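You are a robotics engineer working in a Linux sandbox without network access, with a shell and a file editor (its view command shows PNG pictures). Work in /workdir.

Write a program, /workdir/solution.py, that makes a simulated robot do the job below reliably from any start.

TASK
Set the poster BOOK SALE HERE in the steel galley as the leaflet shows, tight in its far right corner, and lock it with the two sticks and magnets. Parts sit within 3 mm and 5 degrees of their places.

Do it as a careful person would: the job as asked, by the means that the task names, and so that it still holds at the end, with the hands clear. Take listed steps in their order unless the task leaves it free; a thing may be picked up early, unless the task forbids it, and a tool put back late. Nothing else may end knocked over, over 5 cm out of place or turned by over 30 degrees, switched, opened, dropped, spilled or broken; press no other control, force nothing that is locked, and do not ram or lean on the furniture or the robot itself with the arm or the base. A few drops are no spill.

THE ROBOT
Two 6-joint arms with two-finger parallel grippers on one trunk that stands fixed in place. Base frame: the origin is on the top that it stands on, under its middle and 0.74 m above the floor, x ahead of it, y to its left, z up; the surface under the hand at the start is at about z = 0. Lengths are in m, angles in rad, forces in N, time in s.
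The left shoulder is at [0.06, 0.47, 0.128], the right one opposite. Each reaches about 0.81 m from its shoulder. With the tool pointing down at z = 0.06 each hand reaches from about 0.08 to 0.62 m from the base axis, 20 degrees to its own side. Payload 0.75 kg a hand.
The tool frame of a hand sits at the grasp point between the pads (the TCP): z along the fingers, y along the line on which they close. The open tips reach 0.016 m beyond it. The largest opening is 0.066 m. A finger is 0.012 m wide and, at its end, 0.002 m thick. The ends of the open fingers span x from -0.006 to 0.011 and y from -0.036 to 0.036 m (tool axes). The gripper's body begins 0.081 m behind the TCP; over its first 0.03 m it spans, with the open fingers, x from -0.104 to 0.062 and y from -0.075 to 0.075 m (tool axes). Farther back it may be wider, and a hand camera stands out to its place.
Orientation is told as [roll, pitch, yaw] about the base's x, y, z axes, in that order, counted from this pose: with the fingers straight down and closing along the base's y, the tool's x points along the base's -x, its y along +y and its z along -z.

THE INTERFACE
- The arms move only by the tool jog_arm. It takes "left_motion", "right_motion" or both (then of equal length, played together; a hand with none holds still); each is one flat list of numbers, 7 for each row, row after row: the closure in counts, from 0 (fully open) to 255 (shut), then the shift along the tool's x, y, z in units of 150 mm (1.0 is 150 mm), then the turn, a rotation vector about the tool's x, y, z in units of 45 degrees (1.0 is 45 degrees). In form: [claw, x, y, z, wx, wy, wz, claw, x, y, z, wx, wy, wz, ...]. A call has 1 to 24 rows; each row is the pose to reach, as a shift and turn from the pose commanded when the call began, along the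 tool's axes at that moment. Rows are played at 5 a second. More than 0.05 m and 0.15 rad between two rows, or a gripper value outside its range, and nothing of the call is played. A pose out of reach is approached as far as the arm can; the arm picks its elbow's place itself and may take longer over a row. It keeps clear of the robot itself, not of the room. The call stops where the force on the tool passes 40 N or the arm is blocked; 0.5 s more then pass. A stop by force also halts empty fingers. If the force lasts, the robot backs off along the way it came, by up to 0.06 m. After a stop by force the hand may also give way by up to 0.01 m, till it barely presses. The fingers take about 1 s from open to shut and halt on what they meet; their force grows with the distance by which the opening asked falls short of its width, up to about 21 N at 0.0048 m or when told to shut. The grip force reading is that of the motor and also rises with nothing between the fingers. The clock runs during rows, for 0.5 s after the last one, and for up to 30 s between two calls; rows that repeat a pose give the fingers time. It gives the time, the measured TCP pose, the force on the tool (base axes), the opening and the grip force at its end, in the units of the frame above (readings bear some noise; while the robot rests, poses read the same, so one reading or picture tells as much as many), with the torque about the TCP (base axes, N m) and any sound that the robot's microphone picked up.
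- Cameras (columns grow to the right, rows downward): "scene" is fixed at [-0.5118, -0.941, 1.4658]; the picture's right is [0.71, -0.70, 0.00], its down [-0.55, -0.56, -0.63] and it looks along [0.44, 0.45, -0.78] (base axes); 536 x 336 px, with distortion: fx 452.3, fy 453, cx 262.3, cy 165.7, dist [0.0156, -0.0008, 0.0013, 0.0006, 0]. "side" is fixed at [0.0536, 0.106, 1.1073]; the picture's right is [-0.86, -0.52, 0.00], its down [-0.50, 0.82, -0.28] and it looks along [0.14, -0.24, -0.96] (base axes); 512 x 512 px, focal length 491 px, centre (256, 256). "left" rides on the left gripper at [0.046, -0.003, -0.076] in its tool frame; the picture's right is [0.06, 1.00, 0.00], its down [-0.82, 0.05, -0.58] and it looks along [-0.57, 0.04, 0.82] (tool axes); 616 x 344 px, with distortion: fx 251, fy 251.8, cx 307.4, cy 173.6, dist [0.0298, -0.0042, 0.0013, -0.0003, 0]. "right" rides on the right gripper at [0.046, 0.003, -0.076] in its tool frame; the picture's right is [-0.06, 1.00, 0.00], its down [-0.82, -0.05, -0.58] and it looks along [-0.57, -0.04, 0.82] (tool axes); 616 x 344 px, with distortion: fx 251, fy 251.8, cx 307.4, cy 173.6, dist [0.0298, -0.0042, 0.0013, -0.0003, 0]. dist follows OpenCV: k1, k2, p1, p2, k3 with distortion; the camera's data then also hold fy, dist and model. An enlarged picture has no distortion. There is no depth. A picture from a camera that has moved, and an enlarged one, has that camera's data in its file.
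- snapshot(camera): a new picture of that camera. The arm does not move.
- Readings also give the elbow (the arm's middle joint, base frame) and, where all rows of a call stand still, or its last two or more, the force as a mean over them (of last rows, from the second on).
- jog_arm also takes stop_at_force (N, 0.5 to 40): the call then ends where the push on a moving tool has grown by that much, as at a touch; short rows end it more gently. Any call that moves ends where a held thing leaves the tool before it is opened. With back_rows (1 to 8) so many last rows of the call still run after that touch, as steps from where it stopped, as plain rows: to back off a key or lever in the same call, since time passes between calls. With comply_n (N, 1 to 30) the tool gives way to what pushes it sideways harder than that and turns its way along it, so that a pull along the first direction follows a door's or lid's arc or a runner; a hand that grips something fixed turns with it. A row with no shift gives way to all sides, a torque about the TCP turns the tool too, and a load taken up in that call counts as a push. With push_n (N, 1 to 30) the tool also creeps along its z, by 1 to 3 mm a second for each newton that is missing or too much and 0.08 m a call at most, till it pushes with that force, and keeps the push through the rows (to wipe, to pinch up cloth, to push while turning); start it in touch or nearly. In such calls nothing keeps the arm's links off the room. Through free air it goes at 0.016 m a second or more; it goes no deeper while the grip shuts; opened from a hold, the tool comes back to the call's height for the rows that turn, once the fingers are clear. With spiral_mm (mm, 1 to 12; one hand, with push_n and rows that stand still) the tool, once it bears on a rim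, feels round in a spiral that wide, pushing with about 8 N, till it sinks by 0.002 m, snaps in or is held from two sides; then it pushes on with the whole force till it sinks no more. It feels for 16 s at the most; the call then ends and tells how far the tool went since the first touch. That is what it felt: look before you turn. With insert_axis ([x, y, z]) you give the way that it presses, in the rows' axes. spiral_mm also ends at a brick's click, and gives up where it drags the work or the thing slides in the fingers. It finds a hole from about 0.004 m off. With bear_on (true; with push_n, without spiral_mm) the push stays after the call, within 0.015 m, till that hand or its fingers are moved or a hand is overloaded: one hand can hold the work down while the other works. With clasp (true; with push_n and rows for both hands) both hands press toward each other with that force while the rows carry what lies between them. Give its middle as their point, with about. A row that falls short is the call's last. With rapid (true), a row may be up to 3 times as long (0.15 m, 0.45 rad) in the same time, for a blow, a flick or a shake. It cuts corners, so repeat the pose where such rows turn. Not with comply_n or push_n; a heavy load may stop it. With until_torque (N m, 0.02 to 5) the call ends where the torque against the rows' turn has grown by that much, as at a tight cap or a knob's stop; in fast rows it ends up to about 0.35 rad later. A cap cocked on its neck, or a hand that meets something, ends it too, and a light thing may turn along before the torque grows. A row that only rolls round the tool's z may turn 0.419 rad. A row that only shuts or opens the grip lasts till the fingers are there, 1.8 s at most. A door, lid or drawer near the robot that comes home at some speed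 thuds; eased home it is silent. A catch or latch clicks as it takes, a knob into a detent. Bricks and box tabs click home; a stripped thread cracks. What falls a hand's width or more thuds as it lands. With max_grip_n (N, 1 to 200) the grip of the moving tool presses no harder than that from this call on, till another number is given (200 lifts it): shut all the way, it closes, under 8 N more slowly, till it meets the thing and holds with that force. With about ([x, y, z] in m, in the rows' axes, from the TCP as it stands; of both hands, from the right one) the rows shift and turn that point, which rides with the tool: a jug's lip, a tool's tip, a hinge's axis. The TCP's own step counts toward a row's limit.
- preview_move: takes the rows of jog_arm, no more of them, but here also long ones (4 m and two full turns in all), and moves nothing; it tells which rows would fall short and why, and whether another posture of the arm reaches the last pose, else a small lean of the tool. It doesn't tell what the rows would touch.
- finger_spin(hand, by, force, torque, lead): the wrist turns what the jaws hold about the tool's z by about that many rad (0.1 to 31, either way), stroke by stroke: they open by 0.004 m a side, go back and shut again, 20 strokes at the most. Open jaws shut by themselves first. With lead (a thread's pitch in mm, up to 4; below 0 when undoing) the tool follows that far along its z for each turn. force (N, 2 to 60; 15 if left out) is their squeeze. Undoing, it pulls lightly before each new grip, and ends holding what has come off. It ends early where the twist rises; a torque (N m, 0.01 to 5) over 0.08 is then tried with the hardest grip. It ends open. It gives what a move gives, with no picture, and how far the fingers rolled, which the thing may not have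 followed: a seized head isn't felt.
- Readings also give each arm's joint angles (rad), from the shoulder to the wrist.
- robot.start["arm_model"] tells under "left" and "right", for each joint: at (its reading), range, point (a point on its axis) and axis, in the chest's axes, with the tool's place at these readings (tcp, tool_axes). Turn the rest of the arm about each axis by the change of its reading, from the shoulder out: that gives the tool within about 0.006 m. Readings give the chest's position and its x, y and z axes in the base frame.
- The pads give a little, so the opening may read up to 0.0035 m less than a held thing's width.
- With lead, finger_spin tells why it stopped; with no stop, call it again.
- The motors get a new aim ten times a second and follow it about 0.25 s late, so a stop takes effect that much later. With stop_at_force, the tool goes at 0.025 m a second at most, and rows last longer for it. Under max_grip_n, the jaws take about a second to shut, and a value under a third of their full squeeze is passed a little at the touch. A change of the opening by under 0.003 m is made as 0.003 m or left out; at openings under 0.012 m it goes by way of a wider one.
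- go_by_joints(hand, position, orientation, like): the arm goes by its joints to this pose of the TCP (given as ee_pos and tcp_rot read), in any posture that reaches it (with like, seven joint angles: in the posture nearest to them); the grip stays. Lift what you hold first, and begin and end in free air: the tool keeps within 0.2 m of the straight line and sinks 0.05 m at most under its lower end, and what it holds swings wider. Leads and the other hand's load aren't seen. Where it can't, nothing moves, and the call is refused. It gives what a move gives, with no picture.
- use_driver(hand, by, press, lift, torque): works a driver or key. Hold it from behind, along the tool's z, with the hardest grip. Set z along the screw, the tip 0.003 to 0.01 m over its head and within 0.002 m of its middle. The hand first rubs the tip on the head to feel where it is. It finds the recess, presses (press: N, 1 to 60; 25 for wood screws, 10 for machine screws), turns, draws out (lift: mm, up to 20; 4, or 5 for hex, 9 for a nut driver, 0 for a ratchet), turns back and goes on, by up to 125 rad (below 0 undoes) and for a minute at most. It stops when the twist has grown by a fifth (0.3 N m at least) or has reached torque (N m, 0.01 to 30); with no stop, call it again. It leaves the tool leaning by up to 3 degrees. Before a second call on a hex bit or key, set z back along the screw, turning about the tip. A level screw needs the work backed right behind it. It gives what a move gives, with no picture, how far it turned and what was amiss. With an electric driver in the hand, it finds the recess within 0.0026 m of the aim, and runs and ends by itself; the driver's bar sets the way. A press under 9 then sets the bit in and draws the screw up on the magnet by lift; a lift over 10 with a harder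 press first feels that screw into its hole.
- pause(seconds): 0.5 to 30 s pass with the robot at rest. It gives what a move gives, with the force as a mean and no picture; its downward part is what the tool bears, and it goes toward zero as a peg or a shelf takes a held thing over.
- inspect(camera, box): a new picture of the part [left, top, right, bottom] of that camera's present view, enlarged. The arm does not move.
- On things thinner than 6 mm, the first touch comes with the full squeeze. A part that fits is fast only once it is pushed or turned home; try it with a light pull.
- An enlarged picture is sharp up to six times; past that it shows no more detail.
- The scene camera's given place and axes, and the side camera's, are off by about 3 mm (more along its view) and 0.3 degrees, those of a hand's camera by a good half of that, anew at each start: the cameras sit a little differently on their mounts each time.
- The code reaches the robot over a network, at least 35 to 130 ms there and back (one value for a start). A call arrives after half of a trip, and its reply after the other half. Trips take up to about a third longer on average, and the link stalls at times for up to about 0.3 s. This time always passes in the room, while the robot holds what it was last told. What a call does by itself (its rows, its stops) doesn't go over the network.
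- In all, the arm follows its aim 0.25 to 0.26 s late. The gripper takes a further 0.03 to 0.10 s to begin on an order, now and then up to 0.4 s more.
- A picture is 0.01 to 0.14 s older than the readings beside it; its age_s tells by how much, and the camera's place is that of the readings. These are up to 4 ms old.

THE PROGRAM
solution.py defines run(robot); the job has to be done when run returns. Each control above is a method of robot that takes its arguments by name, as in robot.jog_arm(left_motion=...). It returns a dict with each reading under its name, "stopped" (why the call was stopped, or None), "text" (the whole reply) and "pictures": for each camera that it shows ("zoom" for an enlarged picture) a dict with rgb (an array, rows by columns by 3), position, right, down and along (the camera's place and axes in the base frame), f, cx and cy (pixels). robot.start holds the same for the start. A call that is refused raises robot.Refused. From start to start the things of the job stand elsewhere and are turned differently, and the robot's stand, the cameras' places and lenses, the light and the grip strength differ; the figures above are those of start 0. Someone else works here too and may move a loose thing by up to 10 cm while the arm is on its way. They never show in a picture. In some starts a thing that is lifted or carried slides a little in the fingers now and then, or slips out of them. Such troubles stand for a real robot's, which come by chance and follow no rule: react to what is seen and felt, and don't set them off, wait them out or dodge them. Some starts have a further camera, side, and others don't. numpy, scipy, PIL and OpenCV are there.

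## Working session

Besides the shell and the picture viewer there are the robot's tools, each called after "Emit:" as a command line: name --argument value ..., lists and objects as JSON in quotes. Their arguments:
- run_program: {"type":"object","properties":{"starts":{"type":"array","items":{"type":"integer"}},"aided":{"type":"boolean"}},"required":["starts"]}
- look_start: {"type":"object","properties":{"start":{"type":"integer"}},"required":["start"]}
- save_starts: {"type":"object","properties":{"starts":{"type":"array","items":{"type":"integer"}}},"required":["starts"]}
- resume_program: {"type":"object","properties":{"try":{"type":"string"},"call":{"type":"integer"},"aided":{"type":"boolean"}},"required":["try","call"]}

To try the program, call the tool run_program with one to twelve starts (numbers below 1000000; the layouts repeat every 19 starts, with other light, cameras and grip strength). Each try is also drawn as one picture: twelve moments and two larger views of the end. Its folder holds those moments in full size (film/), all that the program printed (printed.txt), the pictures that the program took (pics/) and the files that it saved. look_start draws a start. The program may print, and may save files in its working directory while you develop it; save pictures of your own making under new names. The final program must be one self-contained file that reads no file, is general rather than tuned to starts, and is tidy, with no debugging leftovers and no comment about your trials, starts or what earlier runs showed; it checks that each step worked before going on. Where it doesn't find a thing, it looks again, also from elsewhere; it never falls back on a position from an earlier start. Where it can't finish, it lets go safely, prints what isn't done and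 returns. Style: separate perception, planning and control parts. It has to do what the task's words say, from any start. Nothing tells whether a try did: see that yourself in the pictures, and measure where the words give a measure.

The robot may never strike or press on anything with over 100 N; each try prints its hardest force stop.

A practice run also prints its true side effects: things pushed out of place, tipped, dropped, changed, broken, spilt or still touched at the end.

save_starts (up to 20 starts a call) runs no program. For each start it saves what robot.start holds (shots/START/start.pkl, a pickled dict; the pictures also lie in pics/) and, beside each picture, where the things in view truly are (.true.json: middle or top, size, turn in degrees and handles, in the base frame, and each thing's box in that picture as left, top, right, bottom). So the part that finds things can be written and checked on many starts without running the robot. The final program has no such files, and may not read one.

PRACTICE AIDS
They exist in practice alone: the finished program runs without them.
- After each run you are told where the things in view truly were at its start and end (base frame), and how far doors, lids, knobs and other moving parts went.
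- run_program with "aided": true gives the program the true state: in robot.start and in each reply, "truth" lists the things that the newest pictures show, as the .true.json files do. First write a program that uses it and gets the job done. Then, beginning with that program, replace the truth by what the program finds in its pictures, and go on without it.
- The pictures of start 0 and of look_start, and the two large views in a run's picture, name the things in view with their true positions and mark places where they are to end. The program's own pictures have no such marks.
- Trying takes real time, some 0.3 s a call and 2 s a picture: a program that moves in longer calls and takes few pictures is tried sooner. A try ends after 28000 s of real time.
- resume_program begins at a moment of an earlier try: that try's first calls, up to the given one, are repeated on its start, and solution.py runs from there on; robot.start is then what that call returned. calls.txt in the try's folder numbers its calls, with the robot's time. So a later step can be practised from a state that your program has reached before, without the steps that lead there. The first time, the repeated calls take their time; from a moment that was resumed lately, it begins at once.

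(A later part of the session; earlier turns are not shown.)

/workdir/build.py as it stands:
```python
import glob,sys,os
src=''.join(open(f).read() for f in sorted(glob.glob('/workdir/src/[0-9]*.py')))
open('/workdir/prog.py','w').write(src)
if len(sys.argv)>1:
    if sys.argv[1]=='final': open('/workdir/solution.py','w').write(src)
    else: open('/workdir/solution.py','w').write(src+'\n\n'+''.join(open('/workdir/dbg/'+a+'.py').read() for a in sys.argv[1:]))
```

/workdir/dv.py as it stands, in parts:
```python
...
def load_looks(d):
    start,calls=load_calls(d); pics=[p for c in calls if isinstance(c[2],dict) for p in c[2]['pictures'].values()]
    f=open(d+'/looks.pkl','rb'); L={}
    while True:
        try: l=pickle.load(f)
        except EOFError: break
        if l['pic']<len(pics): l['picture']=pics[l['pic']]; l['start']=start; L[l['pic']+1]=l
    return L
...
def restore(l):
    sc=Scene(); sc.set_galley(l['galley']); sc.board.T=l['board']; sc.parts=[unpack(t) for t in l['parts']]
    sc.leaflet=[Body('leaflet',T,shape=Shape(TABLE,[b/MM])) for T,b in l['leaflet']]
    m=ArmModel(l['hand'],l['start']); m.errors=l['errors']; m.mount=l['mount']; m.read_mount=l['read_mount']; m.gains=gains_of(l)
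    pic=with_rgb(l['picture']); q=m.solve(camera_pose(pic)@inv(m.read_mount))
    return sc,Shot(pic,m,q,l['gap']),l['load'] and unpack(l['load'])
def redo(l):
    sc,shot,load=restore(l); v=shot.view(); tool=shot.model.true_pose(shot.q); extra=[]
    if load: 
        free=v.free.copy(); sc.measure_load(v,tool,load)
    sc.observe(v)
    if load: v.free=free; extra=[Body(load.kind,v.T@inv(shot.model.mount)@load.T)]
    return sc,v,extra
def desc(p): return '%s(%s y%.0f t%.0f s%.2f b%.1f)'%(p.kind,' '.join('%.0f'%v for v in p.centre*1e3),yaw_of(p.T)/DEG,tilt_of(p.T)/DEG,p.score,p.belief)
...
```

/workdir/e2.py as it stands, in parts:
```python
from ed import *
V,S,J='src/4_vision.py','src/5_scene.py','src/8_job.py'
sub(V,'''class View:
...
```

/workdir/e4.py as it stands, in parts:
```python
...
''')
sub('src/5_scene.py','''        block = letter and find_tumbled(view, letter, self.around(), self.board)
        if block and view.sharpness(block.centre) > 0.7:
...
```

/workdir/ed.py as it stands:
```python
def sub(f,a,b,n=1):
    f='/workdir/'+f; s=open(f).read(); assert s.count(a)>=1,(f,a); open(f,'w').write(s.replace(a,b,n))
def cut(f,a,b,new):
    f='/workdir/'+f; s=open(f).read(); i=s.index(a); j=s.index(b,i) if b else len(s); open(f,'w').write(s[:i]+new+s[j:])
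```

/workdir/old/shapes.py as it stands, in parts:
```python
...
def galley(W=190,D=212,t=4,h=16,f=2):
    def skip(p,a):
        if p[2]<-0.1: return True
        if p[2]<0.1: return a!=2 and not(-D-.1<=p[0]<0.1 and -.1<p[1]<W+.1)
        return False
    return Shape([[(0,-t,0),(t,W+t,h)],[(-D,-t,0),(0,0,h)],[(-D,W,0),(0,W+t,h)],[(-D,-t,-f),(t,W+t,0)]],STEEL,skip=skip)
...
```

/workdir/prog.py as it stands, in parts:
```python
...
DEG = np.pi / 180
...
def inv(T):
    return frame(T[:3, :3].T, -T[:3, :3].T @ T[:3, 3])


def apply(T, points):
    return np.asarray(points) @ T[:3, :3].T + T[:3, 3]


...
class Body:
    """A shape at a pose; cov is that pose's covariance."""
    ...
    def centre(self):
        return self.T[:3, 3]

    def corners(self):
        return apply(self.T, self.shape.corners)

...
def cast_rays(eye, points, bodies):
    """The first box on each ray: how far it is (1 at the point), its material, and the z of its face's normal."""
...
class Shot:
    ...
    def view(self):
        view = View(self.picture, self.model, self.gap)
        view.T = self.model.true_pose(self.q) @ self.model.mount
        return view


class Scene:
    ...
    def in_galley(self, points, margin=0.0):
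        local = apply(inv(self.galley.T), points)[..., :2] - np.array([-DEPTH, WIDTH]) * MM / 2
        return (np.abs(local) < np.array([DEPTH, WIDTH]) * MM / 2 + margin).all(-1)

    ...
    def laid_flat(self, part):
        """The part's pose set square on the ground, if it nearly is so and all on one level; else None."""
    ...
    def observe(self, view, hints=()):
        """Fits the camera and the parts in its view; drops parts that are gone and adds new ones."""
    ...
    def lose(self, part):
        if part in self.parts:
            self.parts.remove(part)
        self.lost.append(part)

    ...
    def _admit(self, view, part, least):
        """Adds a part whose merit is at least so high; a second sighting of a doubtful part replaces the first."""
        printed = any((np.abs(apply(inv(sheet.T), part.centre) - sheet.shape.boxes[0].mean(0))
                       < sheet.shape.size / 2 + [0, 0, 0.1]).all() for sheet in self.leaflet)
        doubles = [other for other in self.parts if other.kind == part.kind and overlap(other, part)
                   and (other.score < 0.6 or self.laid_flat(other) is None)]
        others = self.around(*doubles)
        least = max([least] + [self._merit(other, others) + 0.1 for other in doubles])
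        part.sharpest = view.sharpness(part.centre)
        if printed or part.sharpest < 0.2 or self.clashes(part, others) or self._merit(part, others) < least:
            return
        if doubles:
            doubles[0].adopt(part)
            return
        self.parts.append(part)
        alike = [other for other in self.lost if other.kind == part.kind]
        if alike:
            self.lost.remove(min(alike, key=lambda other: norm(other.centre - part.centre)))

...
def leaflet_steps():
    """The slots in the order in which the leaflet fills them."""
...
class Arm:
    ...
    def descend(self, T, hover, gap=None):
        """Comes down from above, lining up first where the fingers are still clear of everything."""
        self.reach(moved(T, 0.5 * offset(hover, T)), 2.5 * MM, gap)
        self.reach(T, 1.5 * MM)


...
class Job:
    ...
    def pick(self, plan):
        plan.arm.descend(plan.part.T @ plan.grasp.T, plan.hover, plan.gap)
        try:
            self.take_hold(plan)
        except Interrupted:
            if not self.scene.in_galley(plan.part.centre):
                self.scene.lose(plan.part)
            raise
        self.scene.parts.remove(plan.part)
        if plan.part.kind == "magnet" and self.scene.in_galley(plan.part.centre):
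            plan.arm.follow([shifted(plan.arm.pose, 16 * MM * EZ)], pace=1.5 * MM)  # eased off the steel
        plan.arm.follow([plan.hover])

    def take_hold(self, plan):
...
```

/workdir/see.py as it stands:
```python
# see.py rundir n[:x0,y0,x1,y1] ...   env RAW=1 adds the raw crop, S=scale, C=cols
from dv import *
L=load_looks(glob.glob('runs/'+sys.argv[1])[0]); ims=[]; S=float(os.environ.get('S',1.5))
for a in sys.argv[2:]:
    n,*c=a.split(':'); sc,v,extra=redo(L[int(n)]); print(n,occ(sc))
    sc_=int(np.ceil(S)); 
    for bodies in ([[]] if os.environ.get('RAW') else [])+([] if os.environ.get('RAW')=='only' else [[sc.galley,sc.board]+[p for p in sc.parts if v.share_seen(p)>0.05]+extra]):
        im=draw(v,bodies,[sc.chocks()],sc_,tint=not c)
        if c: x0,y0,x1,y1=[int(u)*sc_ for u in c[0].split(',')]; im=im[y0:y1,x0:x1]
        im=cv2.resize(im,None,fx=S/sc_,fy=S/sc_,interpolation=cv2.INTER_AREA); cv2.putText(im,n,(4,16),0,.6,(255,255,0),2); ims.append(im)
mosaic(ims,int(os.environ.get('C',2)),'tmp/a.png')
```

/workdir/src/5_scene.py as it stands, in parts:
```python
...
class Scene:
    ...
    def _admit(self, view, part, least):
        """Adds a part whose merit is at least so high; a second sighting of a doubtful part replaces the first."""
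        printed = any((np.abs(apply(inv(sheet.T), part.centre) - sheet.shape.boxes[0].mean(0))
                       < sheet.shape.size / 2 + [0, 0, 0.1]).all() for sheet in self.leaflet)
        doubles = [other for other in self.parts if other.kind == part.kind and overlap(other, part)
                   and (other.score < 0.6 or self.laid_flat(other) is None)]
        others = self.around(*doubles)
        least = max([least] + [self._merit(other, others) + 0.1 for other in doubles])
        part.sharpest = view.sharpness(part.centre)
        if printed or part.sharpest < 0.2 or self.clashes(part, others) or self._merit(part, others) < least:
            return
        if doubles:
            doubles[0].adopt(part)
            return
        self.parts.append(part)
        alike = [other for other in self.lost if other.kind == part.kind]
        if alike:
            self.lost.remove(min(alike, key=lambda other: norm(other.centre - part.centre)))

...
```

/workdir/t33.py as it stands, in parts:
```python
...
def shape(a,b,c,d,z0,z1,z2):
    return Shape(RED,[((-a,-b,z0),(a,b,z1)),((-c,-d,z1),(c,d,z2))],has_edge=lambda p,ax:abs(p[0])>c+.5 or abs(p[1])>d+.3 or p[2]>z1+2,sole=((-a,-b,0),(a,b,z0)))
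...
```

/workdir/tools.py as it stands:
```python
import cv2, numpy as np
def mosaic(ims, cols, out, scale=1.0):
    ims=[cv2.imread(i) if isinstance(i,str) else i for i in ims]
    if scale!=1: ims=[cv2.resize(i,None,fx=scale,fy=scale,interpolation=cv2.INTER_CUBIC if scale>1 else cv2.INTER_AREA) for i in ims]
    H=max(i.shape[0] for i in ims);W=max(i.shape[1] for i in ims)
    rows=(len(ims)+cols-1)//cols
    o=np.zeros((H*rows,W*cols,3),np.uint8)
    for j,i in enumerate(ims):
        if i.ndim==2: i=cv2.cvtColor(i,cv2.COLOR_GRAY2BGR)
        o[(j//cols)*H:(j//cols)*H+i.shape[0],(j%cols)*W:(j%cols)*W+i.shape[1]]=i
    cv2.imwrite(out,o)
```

```bash
cd /workdir; cat dv.py | head -60; python - <<'EOF'
from dv import *
L=load_looks('runs/026_start126')
for n in range(62,76):
    if n in L:
        print(n,L[n]['hand'],[ (np.round(p[1][:3,3]*1e3,1).tolist(),'tilt %.0f'%(np.arccos(np.clip(p[1][2,2],-1,1))/DEG),'b%.1f s%.2f sh%.2f'%p[3:]) for p in L[n]['parts'] if p[0]=='strip' and p[1][1,3]<0.2])
EOF
```

```text
import os
os.environ['OPENBLAS_NUM_THREADS']='1'
import subprocess,pickle,json,time,sys
subprocess.run(['python','/workdir/build.py'])
from prog import *
import prog
from tools import mosaic
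def tilt_of(T): return np.arccos(np.clip(T[2,2],-1,1))
np.set_printoptions(precision=2,suppress=True,linewidth=170)
def truth(s): return json.load(open(f'/workdir/shots/{s%19}/pics/000_side.true.json'))['things']
def kind_of(n):
    return n.split()[1].upper() if 'block' in n else 'strip' if 'strip' in n else 'side stick' if 'side' in n else 'foot stick' if 'foot' in n else 'magnet' if 'magnet' in n else None
def draw(view,bodies,others=(),scale=2,tint=True):
    im=cv2.resize(np.clip(view.rgb[:,:,::-1]*1.25,0,255).astype(np.uint8),None,fx=scale,fy=scale,interpolation=cv2.INTER_CUBIC)
    if tint: im[cv2.resize(view.free,None,fx=scale,fy=scale,interpolation=cv2.INTER_NEAREST)==0,0]=90
    if not bodies: return im
    e=expected_edges(view,bodies,list(others))
    if len(e.owner):
        d,w,t=match_edges(view,e,3)
        hit=(np.minimum(w*2,1)*np.exp(-0.5*d**2)).max(1)
        for u,h in zip(e.pixels,hit): cv2.circle(im,tuple(((u+.5)*scale*8-4).astype(int).tolist()),int(5+1.5*scale),(0,255,0) if h>.5 else (0,0,255),-1,cv2.LINE_AA,3)
    for b in bodies:
        if b.kind in SHAPES: cv2.putText(im,b.kind[:5],tuple((view.project(b.centre)*scale+[8,-8]).astype(int).tolist()),0,0.25*scale+.1,(255,255,255),1)
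    return im
import glob
def load_calls(d):
    f=open(d+'/calls.pkl','rb'); start=pickle.load(f); calls=[]
    while True:
        try: calls.append(pickle.load(f))
        except EOFError: break
    files=sorted(glob.glob(d+'/pics/*.png'))
    files=[x for x in files if x.endswith(('_left.png','_right.png'))]
    n=sum(len(c[2]['pictures']) for c in calls if isinstance(c[2],dict))
    files=files[len(files)-n:] if len(files)>=n else files
    i=0
    for c in calls:
        if isinstance(c[2],dict):
            for p in c[2]['pictures'].values(): p['file']=files[i] if i<len(files) else None; i+=1
    return start,calls
def with_rgb(p):
    p=dict(p); p['rgb']=cv2.imread(p['file'])[:,:,::-1].copy(); assert int(p['rgb'].sum())==p['sum']; return p
class End(BaseException): pass
class Replay:
    class Refused(Exception): pass
    def __init__(s,d,until=10**9,strict=True): s.start,s.calls=load_calls(d); s.n=0; s.until=until; s.npic=0; s.t=0; s.strict=strict
    def __getattr__(s,name):
        def call(**kw):
            while not s.strict and s.n<len(s.calls) and name=='snapshot' and s.calls[s.n][0]!=name: s.n+=1
            if s.n>=min(s.until,len(s.calls)): raise End()
            if s.calls[s.n][0]!=name:
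                if s.strict: print('diverged at',s.n); raise End()
                return s.last
            n,k,r=s.calls[s.n]; s.n+=1
            if isinstance(r,str): raise s.Refused(r)
            r=dict(r); r['pictures']={c:with_rgb(p) for c,p in r['pictures'].items()}; s.npic+=len(r['pictures'])
            if name!='snapshot': s.last=r; s.t=r['t']
            return r
        return call
def compare(scene,s,verbose=False):
    T=[t for t in truth(s) if kind_of(t['name'])]; used=[]; errs=[]; out=[]
62 right [([391.5, 28.6, 21.0], 'tilt 0', 'b2.4 s0.83 sh1.40')]
63 right [([391.5, 28.6, 21.0], 'tilt 0', 'b2.4 s0.83 sh1.40')]
64 left [([391.4, 28.7, 21.0], 'tilt 0', 'b2.4 s0.80 sh1.40')]
65 left [([391.5, 28.8, 21.0], 'tilt 0', 'b2.4 s0.92 sh1.40')]
66 left [([391.5, 58.4, 20.9], 'tilt 0', 'b2.4 s0.82 sh1.40')]
67 right [([391.4, 58.4, 20.9], 'tilt 0', 'b2.4 s0.62 sh1.40')]
68 left [([391.8, 28.3, 21.0], 'tilt 0', 'b2.4 s0.96 sh1.45'), ([392.4, 29.7, 35.4], 'tilt 2', 'b0.0 s0.90 sh1.67')]
69 right [([391.8, 28.7, 21.0], 'tilt 0', 'b2.4 s0.94 sh1.45'), ([391.5, 38.0, 41.8], 'tilt 7', 'b0.0 s0.82 sh1.67')]
70 right [([391.8, 28.7, 21.0], 'tilt 0', 'b2.4 s0.94 sh1.45'), ([392.0, 35.2, 40.2], 'tilt 7', 'b0.0 s0.82 sh1.67')]
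71 left [([391.8, 28.7, 21.0], 'tilt 0', 'b2.4 s0.94 sh1.45'), ([392.0, 35.3, 39.0], 'tilt 7', 'b0.0 s0.85 sh1.67')]
72 left [([391.8, 28.7, 21.0], 'tilt 0', 'b2.4 s0.94 sh1.45'), ([392.9, 35.2, 36.6], 'tilt 7', 'b0.0 s0.76 sh1.68')]
73 left [([391.3, 28.4, 21.0], 'tilt 0', 'b2.4 s0.87 sh1.45'), ([395.4, 31.6, 17.0], 'tilt 90', 'b0.0 s0.93 sh1.69')]
74 left [([391.6, 28.7, 21.0], 'tilt 0', 'b2.4 s0.96 sh1.45'), ([395.4, 31.6, 17.0], 'tilt 90', 'b0.0 s0.93 sh1.69')]
75 left [([391.7, 29.1, 21.0], 'tilt 0', 'b2.4 s0.96 sh1.45'), ([395.4, 31.6, 17.0], 'tilt 90', 'b0.0 s0.93 sh1.69')]
```

```bash
cd /workdir; RAW=1 S=1.5 python see.py 026_start126 65 67
```

```text
65 B 0.5 -0.1 -0.1 s0.86; O 0.4 0.1 -0.0 s0.95; O 0.2 0.2 0.1 s0.94; K -0.1 0.0 0.0 s0.82; S 0.1 -0.1 -0.1 s0.93;
67 B 0.2 -0.4 -0.0 s0.79; O 0.2 -0.3 -0.1 s0.96; O 0.3 -0.1 0.1 s0.97; K 0.2 -0.1 -0.1 s0.97; stri 0.2 -0.5 -0.0 s0.96; S 0.0 -0.3 -0.1 s0.80;
```

View /workdir/tmp/a.png

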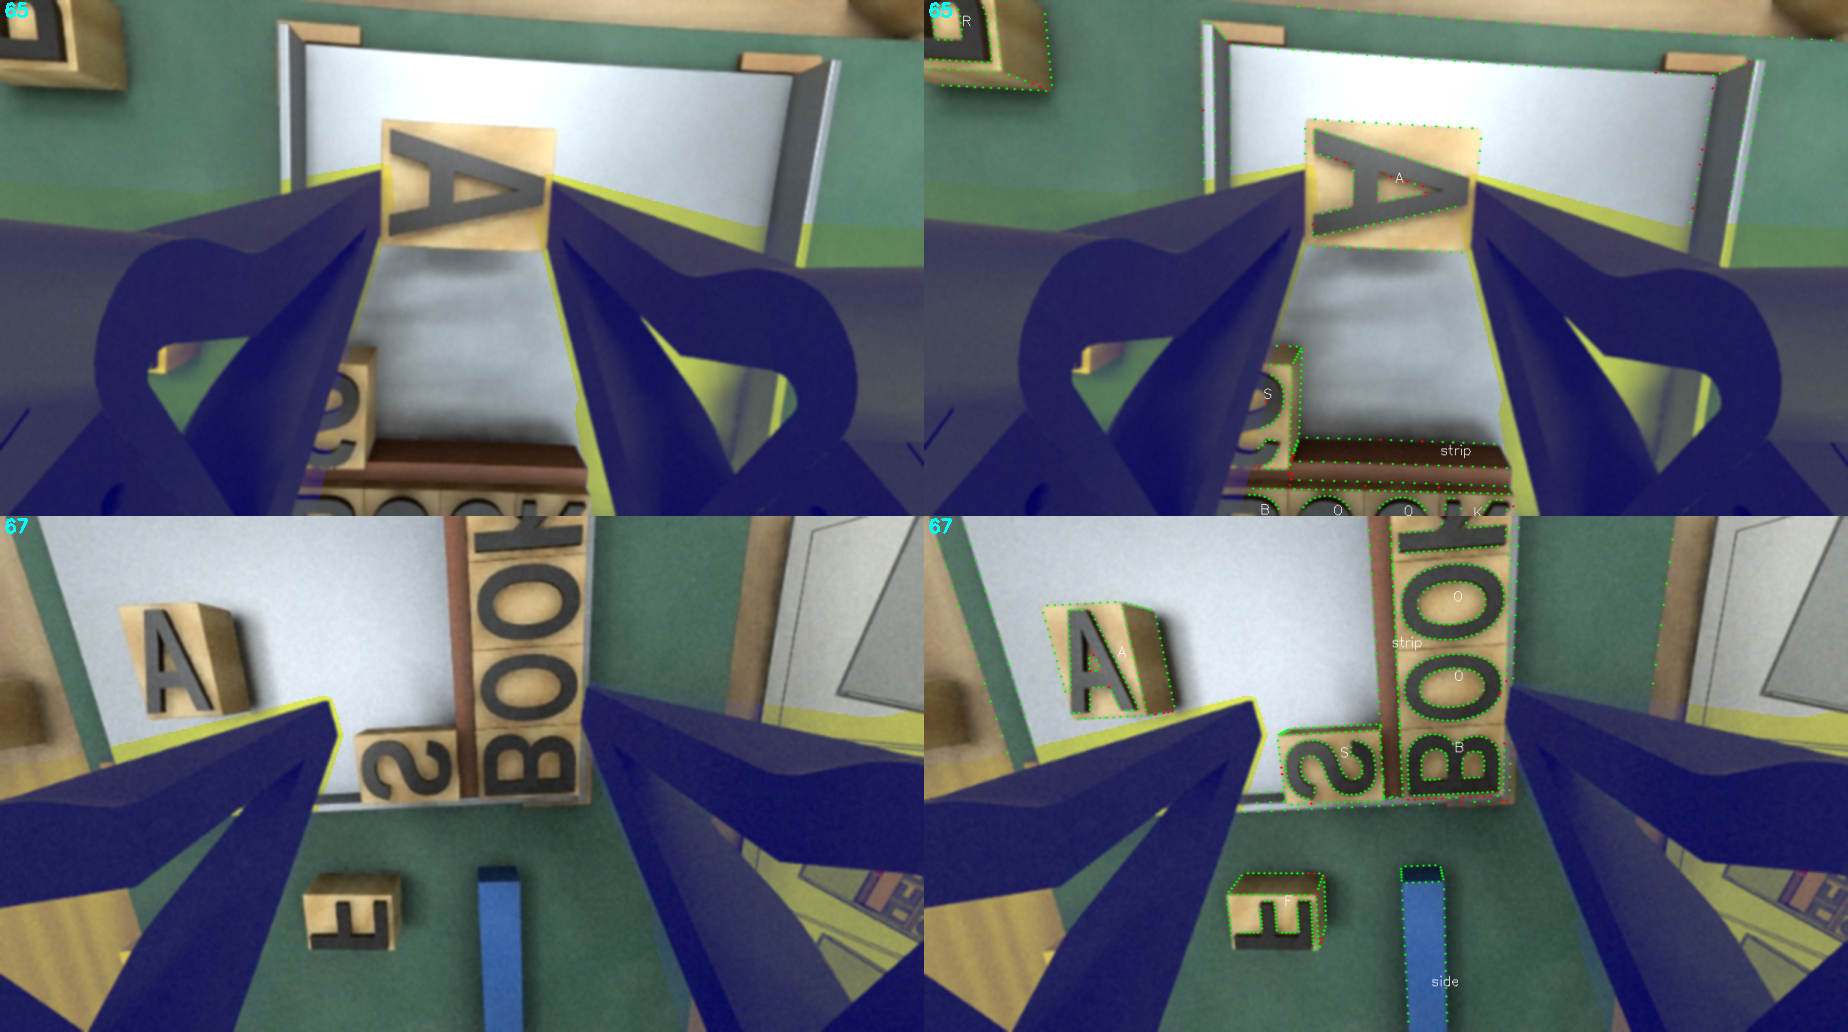

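```bash
cd /workdir; python - <<'EOF'
from ed import *
f='src/5_scene.py'
sub(f,'''        """Adds a part whose merit is at least so high; a second sighting of a doubtful part replaces the first."""''',
'''        """Adds a part whose merit is at least so high; of two sightings of one part, the better is kept."""''')
sub(f,'''                   and (other.score < 0.6 or self.laid_flat(other) is None)]''',
'''                   and (other.score < 0.6 or self.laid_flat(other) is None or abs(other.T[:, 0] @ part.T[:, 0]) > 0.95)]''')
f='src/8_job.py'
sub(f,'''        plan.arm.descend(plan.part.T @ plan.grasp.T, plan.hover, plan.gap)
        try:
            self.take_hold(plan)
        except Interrupted:
            if not self.scene.in_galley(plan.part.centre):
                self.scene.lose(plan.part)
''','''        try:
            plan.arm.descend(plan.part.T @ plan.grasp.T, plan.hover, plan.gap)
            self.take_hold(plan)
        except Interrupted:
            self.tries[plan.part, "miss"] += 1
            if self.tries[plan.part, "miss"] > 1 or not self.scene.in_galley(plan.part.centre):
                self.scene.lose(plan.part)  # it may not be where or what it was thought to be
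''')
EOF
python build.py; awk 'length>120' prog.py; python see.py 026_start126 67; sed -n 60,110p dv.py; for d in runs/02[456]_*; do grep -o "\(NEW\|GONE\) [A-Za-z ]*([-0-9]* [-0-9]* [-0-9]* [^)]*)" $d/log.txt | awk -v d=$d '{printf "%s; ", $0} END{if(NR)print " <-",d}' | sed 's/ b[0-9.]*)/)/g' | cut -c1-420; done
```

```text
67 B 0.2 -0.4 -0.0 s0.79; O 0.2 -0.3 -0.1 s0.96; O 0.3 -0.1 0.1 s0.97; K 0.2 -0.1 -0.1 s0.97; stri 0.2 -0.5 -0.0 s0.96; S 0.0 -0.3 -0.1 s0.80;
    T=[t for t in truth(s) if kind_of(t['name'])]; used=[]; errs=[]; out=[]
    for t in T:
        k=kind_of(t['name']); c=[p for p in scene.parts if p.kind==k and norm(p.centre-t['centre'])<0.03]
        if not c: out.append(f"MISSING {k} {t['centre']} tilt {t['tilt']}"); continue
        p=min(c,key=lambda p:norm(p.centre-t['centre'])); used.append(p); per=360 if k in GLYPHS and k!='O' else 180
        dy=(yaw_of(p.T)/DEG-t['yaw']+per/2)%per-per/2; e=(p.centre-t['centre'])*1e3; errs.append(np.r_[e,dy if abs(dy)<90 else 0])
        if verbose or norm(e)>9 or abs(dy)>6 or abs(tilt_of(p.T)/DEG-t['tilt'])>4: out.append(f"{k} e={e.round(1)} dyaw={dy:.0f} tilt {tilt_of(p.T)/DEG:.0f}/{t['tilt']} sc {p.score:.2f}")
    errs=np.array(errs)
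    print(s,'mean',errs.mean(0),'sd',errs.std(0),'extra',[(p.kind,(p.centre*1e3).round().astype(int).tolist(),round(tilt_of(p.T)/DEG)) for p in scene.parts if p not in used]); 
    for o in out: print('    ',o)
def load_looks(d):
    start,calls=load_calls(d); pics=[p for c in calls if isinstance(c[2],dict) for p in c[2]['pictures'].values()]
    f=open(d+'/looks.pkl','rb'); L={}
    while True:
        try: l=pickle.load(f)
        except EOFError: break
        if l['pic']<len(pics): l['picture']=pics[l['pic']]; l['start']=start; L[l['pic']+1]=l
    return L
_G={}
def gains_of(l):
    if 'gains' in l: return l['gains']
    key=(os.path.dirname(l['picture']['file']),l['hand'])
    if key not in _G: _G[key]=colour_gains([{'rgb':cv2.imread(f)[:,:,::-1]} for f in sorted(glob.glob(key[0]+'/*_%s.png'%key[1]))[1:10]])
    return _G[key]
def unpack(t):
    b=Body(t[0],t[1],t[2]); b.belief=t[3]; b.score=t[4]; b.sharpest=t[5] if len(t)>5 else 1; return b
def restore(l):
    sc=Scene(); sc.set_galley(l['galley']); sc.board.T=l['board']; sc.parts=[unpack(t) for t in l['parts']]
    sc.leaflet=[Body('leaflet',T,shape=Shape(TABLE,[b/MM])) for T,b in l['leaflet']]
    m=ArmModel(l['hand'],l['start']); m.errors=l['errors']; m.mount=l['mount']; m.read_mount=l['read_mount']; m.gains=gains_of(l)
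    pic=with_rgb(l['picture']); q=m.solve(camera_pose(pic)@inv(m.read_mount))
    return sc,Shot(pic,m,q,l['gap']),l['load'] and unpack(l['load'])
def redo(l):
    sc,shot,load=restore(l); v=shot.view(); tool=shot.model.true_pose(shot.q); extra=[]
    if load: 
        free=v.free.copy(); sc.measure_load(v,tool,load)
    sc.observe(v)
    if load: v.free=free; extra=[Body(load.kind,v.T@inv(shot.model.mount)@load.T)]
    return sc,v,extra
def desc(p): return '%s(%s y%.0f t%.0f s%.2f b%.1f)'%(p.kind,' '.join('%.0f'%v for v in p.centre*1e3),yaw_of(p.T)/DEG,tilt_of(p.T)/DEG,p.score,p.belief)
def occ(sc): return ' '.join('%s %.1f %.1f %.1f s%.2f;'%(k.kind[:4],*misfit(sc,k,p)[:2]*1e3,misfit(sc,k,p)[5]/DEG,p.score) for k,p in occupants(sc,leaflet_steps()).items())

def yaw_of(T): return np.arctan2(T[1, 0] - T[0, 1], T[0, 0] + T[1, 1])
GONE E(302 -362 17 y158 t27 s0.03); NEW E(281 -417 12 y142 t0 s0.88);  <- runs/024_start100
NEW side stick(385 -314 14 y-90 t1 s0.97); GONE side stick(404 -247 17 y-90 t0 s0.01);  <- runs/024_start101
GONE O(247 444 20 y12 t0 s0.00); NEW O(331 427 21 y7 t1 s0.96);  <- runs/024_start102
GONE K(290 268 21 y138 t0 s0.00); NEW K(359 229 21 y126 t1 s0.95); GONE O(338 -155 20 y92 t0 s0.00);  <- runs/024_start103
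NEW strip(599 31 10 y78 t25 s0.84); GONE strip(599 31 10 y78 t25 s0.25);  <- runs/024_start104
NEW R(163 -149 12 y44 t1 s0.91); GONE R(201 -188 19 y56 t14 s0.07);  <- runs/024_start105
NEW magnet(445 411 26 y-12 t1 s0.91);  <- runs/024_start106
GONE O(316 -318 21 y1 t0 s0.00); NEW O(343 -253 20 y-178 t1 s0.92);  <- runs/024_start108
GONE O(173 299 12 y77 t0 s0.02); NEW O(103 269 11 y78 t8 s0.87);  <- runs/025_start111
GONE A(345 391 19 y-53 t17 s0.09); NEW A(373 455 11 y-54 t0 s0.89);  <- runs/025_start112
GONE E(399 -363 21 y38 t0 s0.00); GONE magnet(461 -457 23 y64 t84 s0.48); NEW E(341 -284 22 y39 t0 s0.95); NEW magnet(464 -460 24 y48 t19 s0.84); NEW side stick(423 -235 17 y-85 t90 s1.00);  <- runs/025_start113
GONE B(139 -111 12 y33 t0 s0.04); NEW B(94 -83 14 y33 t1 s0.84); GONE magnet(160 0 19 y180 t0 s0.15); NEW magnet(161 9 10 y1 t92 s0.82); GONE magnet(161 9 11 y1 t90 s0.07); NEW magnet(157 -12 16 y180 t2 s0.77);  <- runs/025_start115
GONE O(280 0 24 y90 t0 s0.14); NEW O(281 -4 28 y89 t91 s0.90);  <- runs/025_start117
GONE B(264 -393 20 y9 t0 s0.00); NEW B(249 -341 21 y11 t1 s0.91);  <- runs/025_start118
GONE E(187 -245 11 y-26 t0 s0.04); NEW E(183 -183 14 y-26 t1 s0.99);  <- runs/025_start121
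GONE O(336 -248 21 y92 t0 s0.00); NEW O(363 -282 21 y-90 t1 s0.94);  <- runs/026_start118
NEW strip(598 29 9 y78 t19 s0.62); GONE strip(598 29 8 y78 t0 s0.15);  <- runs/026_start123
GONE foot stick(452 -195 17 y90 t0 s0.00); NEW foot stick(462 -97 18 y90 t1 s0.99);  <- runs/026_start125
GONE S(171 -90 11 y102 t0 s0.04); NEW S(110 -46 12 y98 t1 s0.93); NEW strip(392 30 35 y90 t2 s0.90);  <- runs/026_start126
NEW strip(600 26 10 y78 t25 s0.82); GONE strip(600 26 10 y78 t25 s0.24);  <- runs/026_start128
GONE E(253 123 20 y-93 t0 s0.00); NEW E(311 125 21 y-93 t1 s0.98);  <- runs/026_start129
GONE B(175 -393 12 y141 t0 s0.05); NEW B(172 -353 12 y142 t1 s0.90); NEW strip(607 -20 11 y78 t3 s0.55); GONE strip(607 -20 8 y78 t0 s0.20);  <- runs/026_start130
```

```bash
cd /workdir; for r in 024_start104 026_start123 026_start128 026_start130; do grep -n "strip(\(59\|60\)" runs/$r/log.txt | cut -c1-170; done; python - <<'EOF'
from dv import *
L=load_looks('runs/026_start126')
sc,shot,load=restore(L[67]); v=shot.view(); slot=leaflet_steps()[4]
sc.observe(v,[Body('strip',sc.galley.T@slot.T)]); print([desc(p) for p in sc.parts if p.kind=='strip'])
EOF
```

```text
481:[487 p111 t857]   look r fix [-0.6  1.2  0.6] 0.3 cpu 0.5  NEW strip(599 31 10 y78 t25 s0.84 b0.0) | E 0.0 -0.2 0.4 s0.81; R -0.0 -0.3 0.1 s0.85; E -0.0 0.2 0.1 s0.85
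518:[519 p118 t915]   look r fix [ 0.5 -0.4 -0.6] 0.1 cpu 0.4 load [-0.7 -0.4  0.6] [ 0.1 -0.1  0.5] s0.97 GONE strip(599 31 10 y78 t25 s0.25 b0.0) | R -0.1 -0.1 -0.2 s0.
484:[498 p111 t853]   look r fix [-0.1  0.7  1.1] 0.5 cpu 0.5  NEW strip(598 29 9 y78 t19 s0.62 b0.0) | E -0.0 -0.4 0.1 s0.85; R 0.1 -0.4 -0.0 s0.84; E 0.2 -0.0 -0.1 s0.8
522:[531 p118 t913]   look r fix [-1.8  0.4 -0.6] 0.2 cpu 0.4 load [ 1.7 -0.1 -0.1] [-0.  -0.2  0.1] s0.95 GONE strip(598 29 8 y78 t0 s0.15 b0.0) | R -0.1 -0.3 -0.2 s0.90
493:[474 p110 t864]   look r fix [-0.7  0.6  2.6] 0.3 cpu 0.6  NEW strip(600 26 10 y78 t25 s0.82 b0.0) | E -0.2 -0.5 0.4 s0.79; R -0.2 -0.7 0.0 s0.82; E -0.1 -0.2 -0.1 s0
530:[506 p117 t922]   look r fix [ 1.3 -0.  -0.1] 0.1 cpu 0.4 load [-1.  -0.2  0.9] [ 0.  -0.4  0.1] s0.94 GONE strip(600 26 10 y78 t25 s0.24 b0.0) | R -0.1 -0.2 -0.1 s0.
516:[490 p118 t889]   look r fix [-0.   0.6  0.3] 0.1 cpu 0.7  NEW strip(607 -20 11 y78 t3 s0.55 b0.0) | E 0.2 -0.3 0.5 s0.83; R 0.2 -0.3 0.1 s0.82; E 0.4 0.3 -0.1 s0.89;
553:[522 p125 t946]   look r fix [-1.6  0.2 -0.8] 0.3 cpu 0.4 load [ 0.2 -0.4 -0.4] [0.3 0.2 0.4] s0.94 GONE strip(607 -20 8 y78 t0 s0.20 b0.0) | R 0.4 -0.2 -0.1 s0.90; E
['strip(499 286 17 y71 t0 s0.99 b1.4)', 'strip(392 28 21 y-90 t0 s0.96 b2.4)']
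```

```bash
cd /workdir; RAW=1 S=1.3 python see.py 026_start128 110 >/dev/null; python - <<'EOF'
from dv import *
for r,n in (('026_start128',110),('026_start130',118),('024_start104',111)):
    L=load_looks('runs/'+r); sc,shot,load=restore(L[n])
    for l in sc.leaflet: print(r,l.corners().min(0),l.corners().max(0))
EOF
```

```text
026_start128 [ 0.53 -0.46 -0.12] [ 0.9  -0.01  0.27]
026_start130 [ 0.53 -0.51 -0.12] [ 0.91 -0.06  0.27]
024_start104 [ 0.53 -0.46 -0.12] [ 0.9  -0.01  0.27]
```

View /workdir/tmp/a.png

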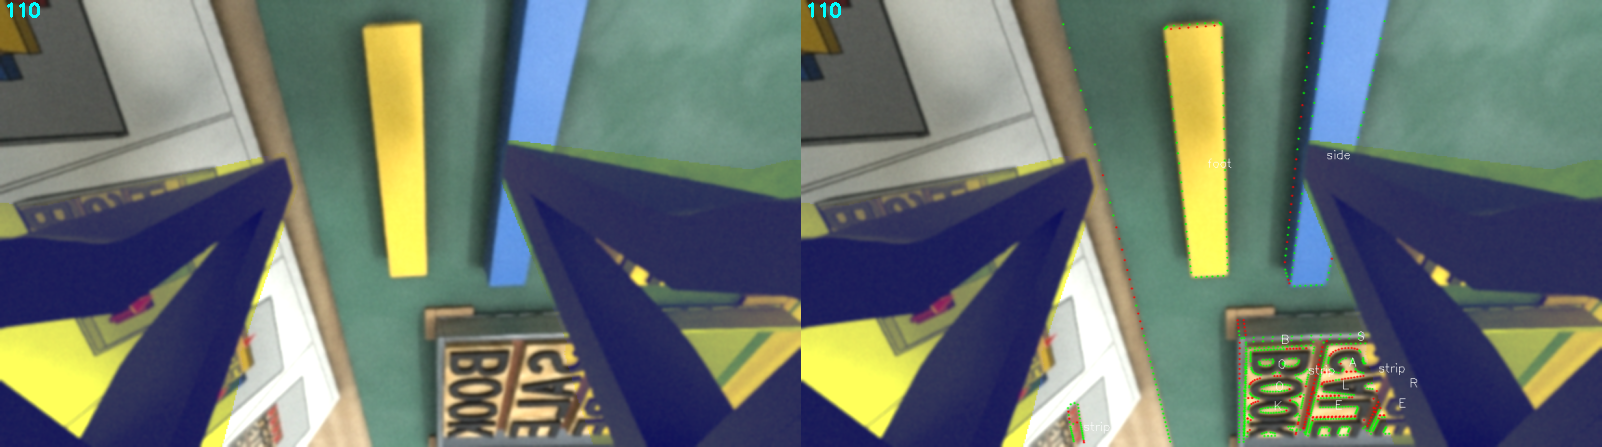

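```bash
cd /workdir; python - <<'EOF'
from ed import *
f='src/5_scene.py'
sub(f,'''        printed = any((np.abs(apply(inv(sheet.T), part.centre) - sheet.shape.boxes[0].mean(0))
                       < sheet.shape.size / 2 + [0, 0, 0.1]).all() for sheet in self.leaflet)
''','''        printed = cast_rays(view.eye, part.centre[None], self.leaflet)[0][0] < 1
''')
EOF
python build.py; cat t20.py; cat t28.py; python - <<'EOF'
from dv import *
for r,n in (('026_start128',110),('026_start130',118),('024_start104',111),('026_start123',111)):
    L=load_looks('runs/'+r); sc,v,_=redo(L[n]); print([desc(p) for p in sc.parts if p.kind=='strip'])
EOF
```

```text
# t20.py runs : survey replay, only what is missing or extra
from dv import *
for d in sys.argv[1:]:
    s=int(d.split('start')[1]); rb=Replay(d,strict=False); job=Job(rb); t=time.time()
    shots=[]; o=Arm.shoot
    def shoot(self): shots.append(o(self)); return shots[-1]
    Arm.shoot=shoot
    for a in job.arms: a.take_command()
    try: job.survey()
    except End: print(d,'END'); Arm.shoot=o; continue
    Arm.shoot=o; sc=job.scene; used=[]; out=[]
    for th in truth(s):
        k=kind_of(th['name'])
        if not k: continue
        c=[p for p in sc.parts if p.kind==k and norm(p.centre-th['centre'])<0.03]
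        if not c: out.append('MISS %s %s'%(k,np.round(th['centre'],2))); continue
        p=min(c,key=lambda p:norm(p.centre-th['centre'])); used.append(p); per=360 if k in GLYPHS and k!='O' else 180
        dy=(yaw_of(p.T)/DEG-th['yaw']+per/2)%per-per/2
        if abs(dy)>8 or abs(tilt_of(p.T)/DEG-th['tilt'])>12: out.append('OFF %s dy%.0f t%.0f/%.0f'%(k,dy,tilt_of(p.T)/DEG,th['tilt']))
    print(d[5:],'t%.0f'%(time.time()-t),'extra',*[desc(p) if p.kind=='magnet' else p.kind for p in sc.parts if p not in used],*out,flush=True)
    pickle.dump((shots,sc.galley.T,sc.board.T,[(p.kind,p.T) for p in sc.parts]),open(f'tmp/shots{s}.pkl','wb'))
# t28.py oldprog runs : old against new Scene methods, look by look
from dv import *
import importlib.util,types
spec=importlib.util.spec_from_file_location('oldp',sys.argv[1]); old=importlib.util.module_from_spec(spec); sys.modules['oldp']=old; spec.loader.exec_module(old)
names=[k for k,v in vars(Scene).items() if isinstance(v,types.FunctionType) and k in vars(old.Scene)]
NEW={k:vars(Scene)[k] for k in names}; OLD={k:types.FunctionType(vars(old.Scene)[k].__code__,vars(prog),k,vars(old.Scene)[k].__defaults__) for k in names}
for r in sys.argv[2:]:
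    L=load_looks(r); s=int(r.split('start')[1]); TR=[t for t in truth(s) if kind_of(t['name'])]
    def tr(p):
        t=min((t for t in TR if kind_of(t['name'])==p.kind),key=lambda t:norm(p.centre-t['centre']),default=None)
        return 'T(%s y%.0f t%.0f)'%(' '.join('%.0f'%(v*1e3) for v in t['centre']),t['yaw'],t['tilt']) if t and norm(p.centre-t['centre'])<.03 else ''
    for n,l in L.items():
        res=[]
        for f in (OLD,NEW):
            for k in names: setattr(Scene,k,f[k])
            res.append(redo(l)[0].parts)
        same=lambda p,q: p.kind==q.kind and norm(offset(p.T,q.T)*[1,1,1,.03,.03,.03])<.002
        a=[p for p in res[0] if not any(same(p,q) for q in res[1])]; b=[p for p in res[1] if not any(same(p,q) for q in res[0])]
        if a or b: print(r[5:],n,'OLD',*map(desc,a),'NEW',*map(desc,b),*{tr(p) for p in a+b},flush=True)
    print(r,'done',len(L),flush=True)
['strip(397 -75 21 y90 t0 s0.93 b2.2)', 'strip(346 -75 21 y90 t0 s0.93 b3.0)']
['strip(398 -121 21 y90 t0 s0.94 b2.5)', 'strip(347 -121 21 y-90 t0 s0.91 b2.8)']
['strip(395 -74 21 y-90 t0 s0.96 b2.6)', 'strip(344 -74 21 y90 t0 s0.96 b2.7)']
['strip(393 -73 21 y-90 t0 s0.97 b2.8)', 'strip(342 -73 21 y90 t0 s0.92 b2.4)']
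```

```bash
cd /workdir; (timeout 560 python t20.py runs/026_start12[3-8] > tmp/o1.txt 2>&1 & timeout 560 python t20.py runs/026_start11* runs/026_start129 runs/026_start13* > tmp/o2.txt 2>&1; wait); cat tmp/o1.txt tmp/o2.txt | cut -c1-220; rm -f tmp/shots1[0-9][0-9].pkl; python build.py rec full; cp -r src old/src_ctx12b; df -h /workdir | tail -1
```

```text
026_start123 t20 extra P magnet(391 254 24 y97 t0 s0.80 b0.0) F magnet(416 -395 24 y122 t0 s0.78 b0.0)
026_start124 t18 extra P magnet(500 289 24 y98 t2 s0.77 b0.0) F magnet(404 -434 23 y-93 t1 s0.66 b0.0)
026_start125 t21 extra F P magnet(355 -418 20 y79 t20 s0.81 b0.0) magnet(442 410 24 y-13 t0 s0.94 b0.0)
026_start126 t21 extra L F P magnet(399 -354 22 y14 t0 s0.82 b0.0) magnet(459 385 25 y-96 t3 s0.93 b0.0) MISS E [0.17 0.02 0.01]
026_start127 t22 extra P F magnet(431 359 23 y89 t1 s0.75 b0.0) magnet(469 -355 25 y72 t6 s0.87 b0.0)
026_start128 t22 extra F P magnet(386 366 25 y76 t19 s0.82 b0.0) F magnet(381 -455 25 y172 t3 s0.78 b0.0) MISS E [0.2  0.14 0.02]
026_start113 t20 extra P magnet(388 269 24 y61 t0 s0.82 b0.0) F magnet(464 -461 25 y45 t13 s0.75 b0.0)
026_start116 t19 extra F P magnet(377 -339 24 y131 t1 s0.81 b0.0) magnet(446 405 21 y1 t1 s0.93 b0.0)
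026_start118 t19 extra P magnet(378 264 24 y104 t0 s0.94 b0.0) F magnet(390 -351 24 y-61 t0 s0.82 b0.0)
026_start129 t32 extra P magnet(482 278 24 y145 t0 s0.82 b0.0) F magnet(463 -420 24 y60 t0 s0.69 b0.0)
026_start130 t22 extra P magnet(528 208 19 y-24 t17 s0.80 b0.0) F magnet(367 -435 24 y-34 t0 s0.89 b0.0)
026_start131 t24 extra P magnet(513 290 24 y72 t1 s0.94 b0.0) F magnet(478 -285 24 y88 t0 s0.83 b0.0)
/dev/vda        252G   11G   71G  14% /
```

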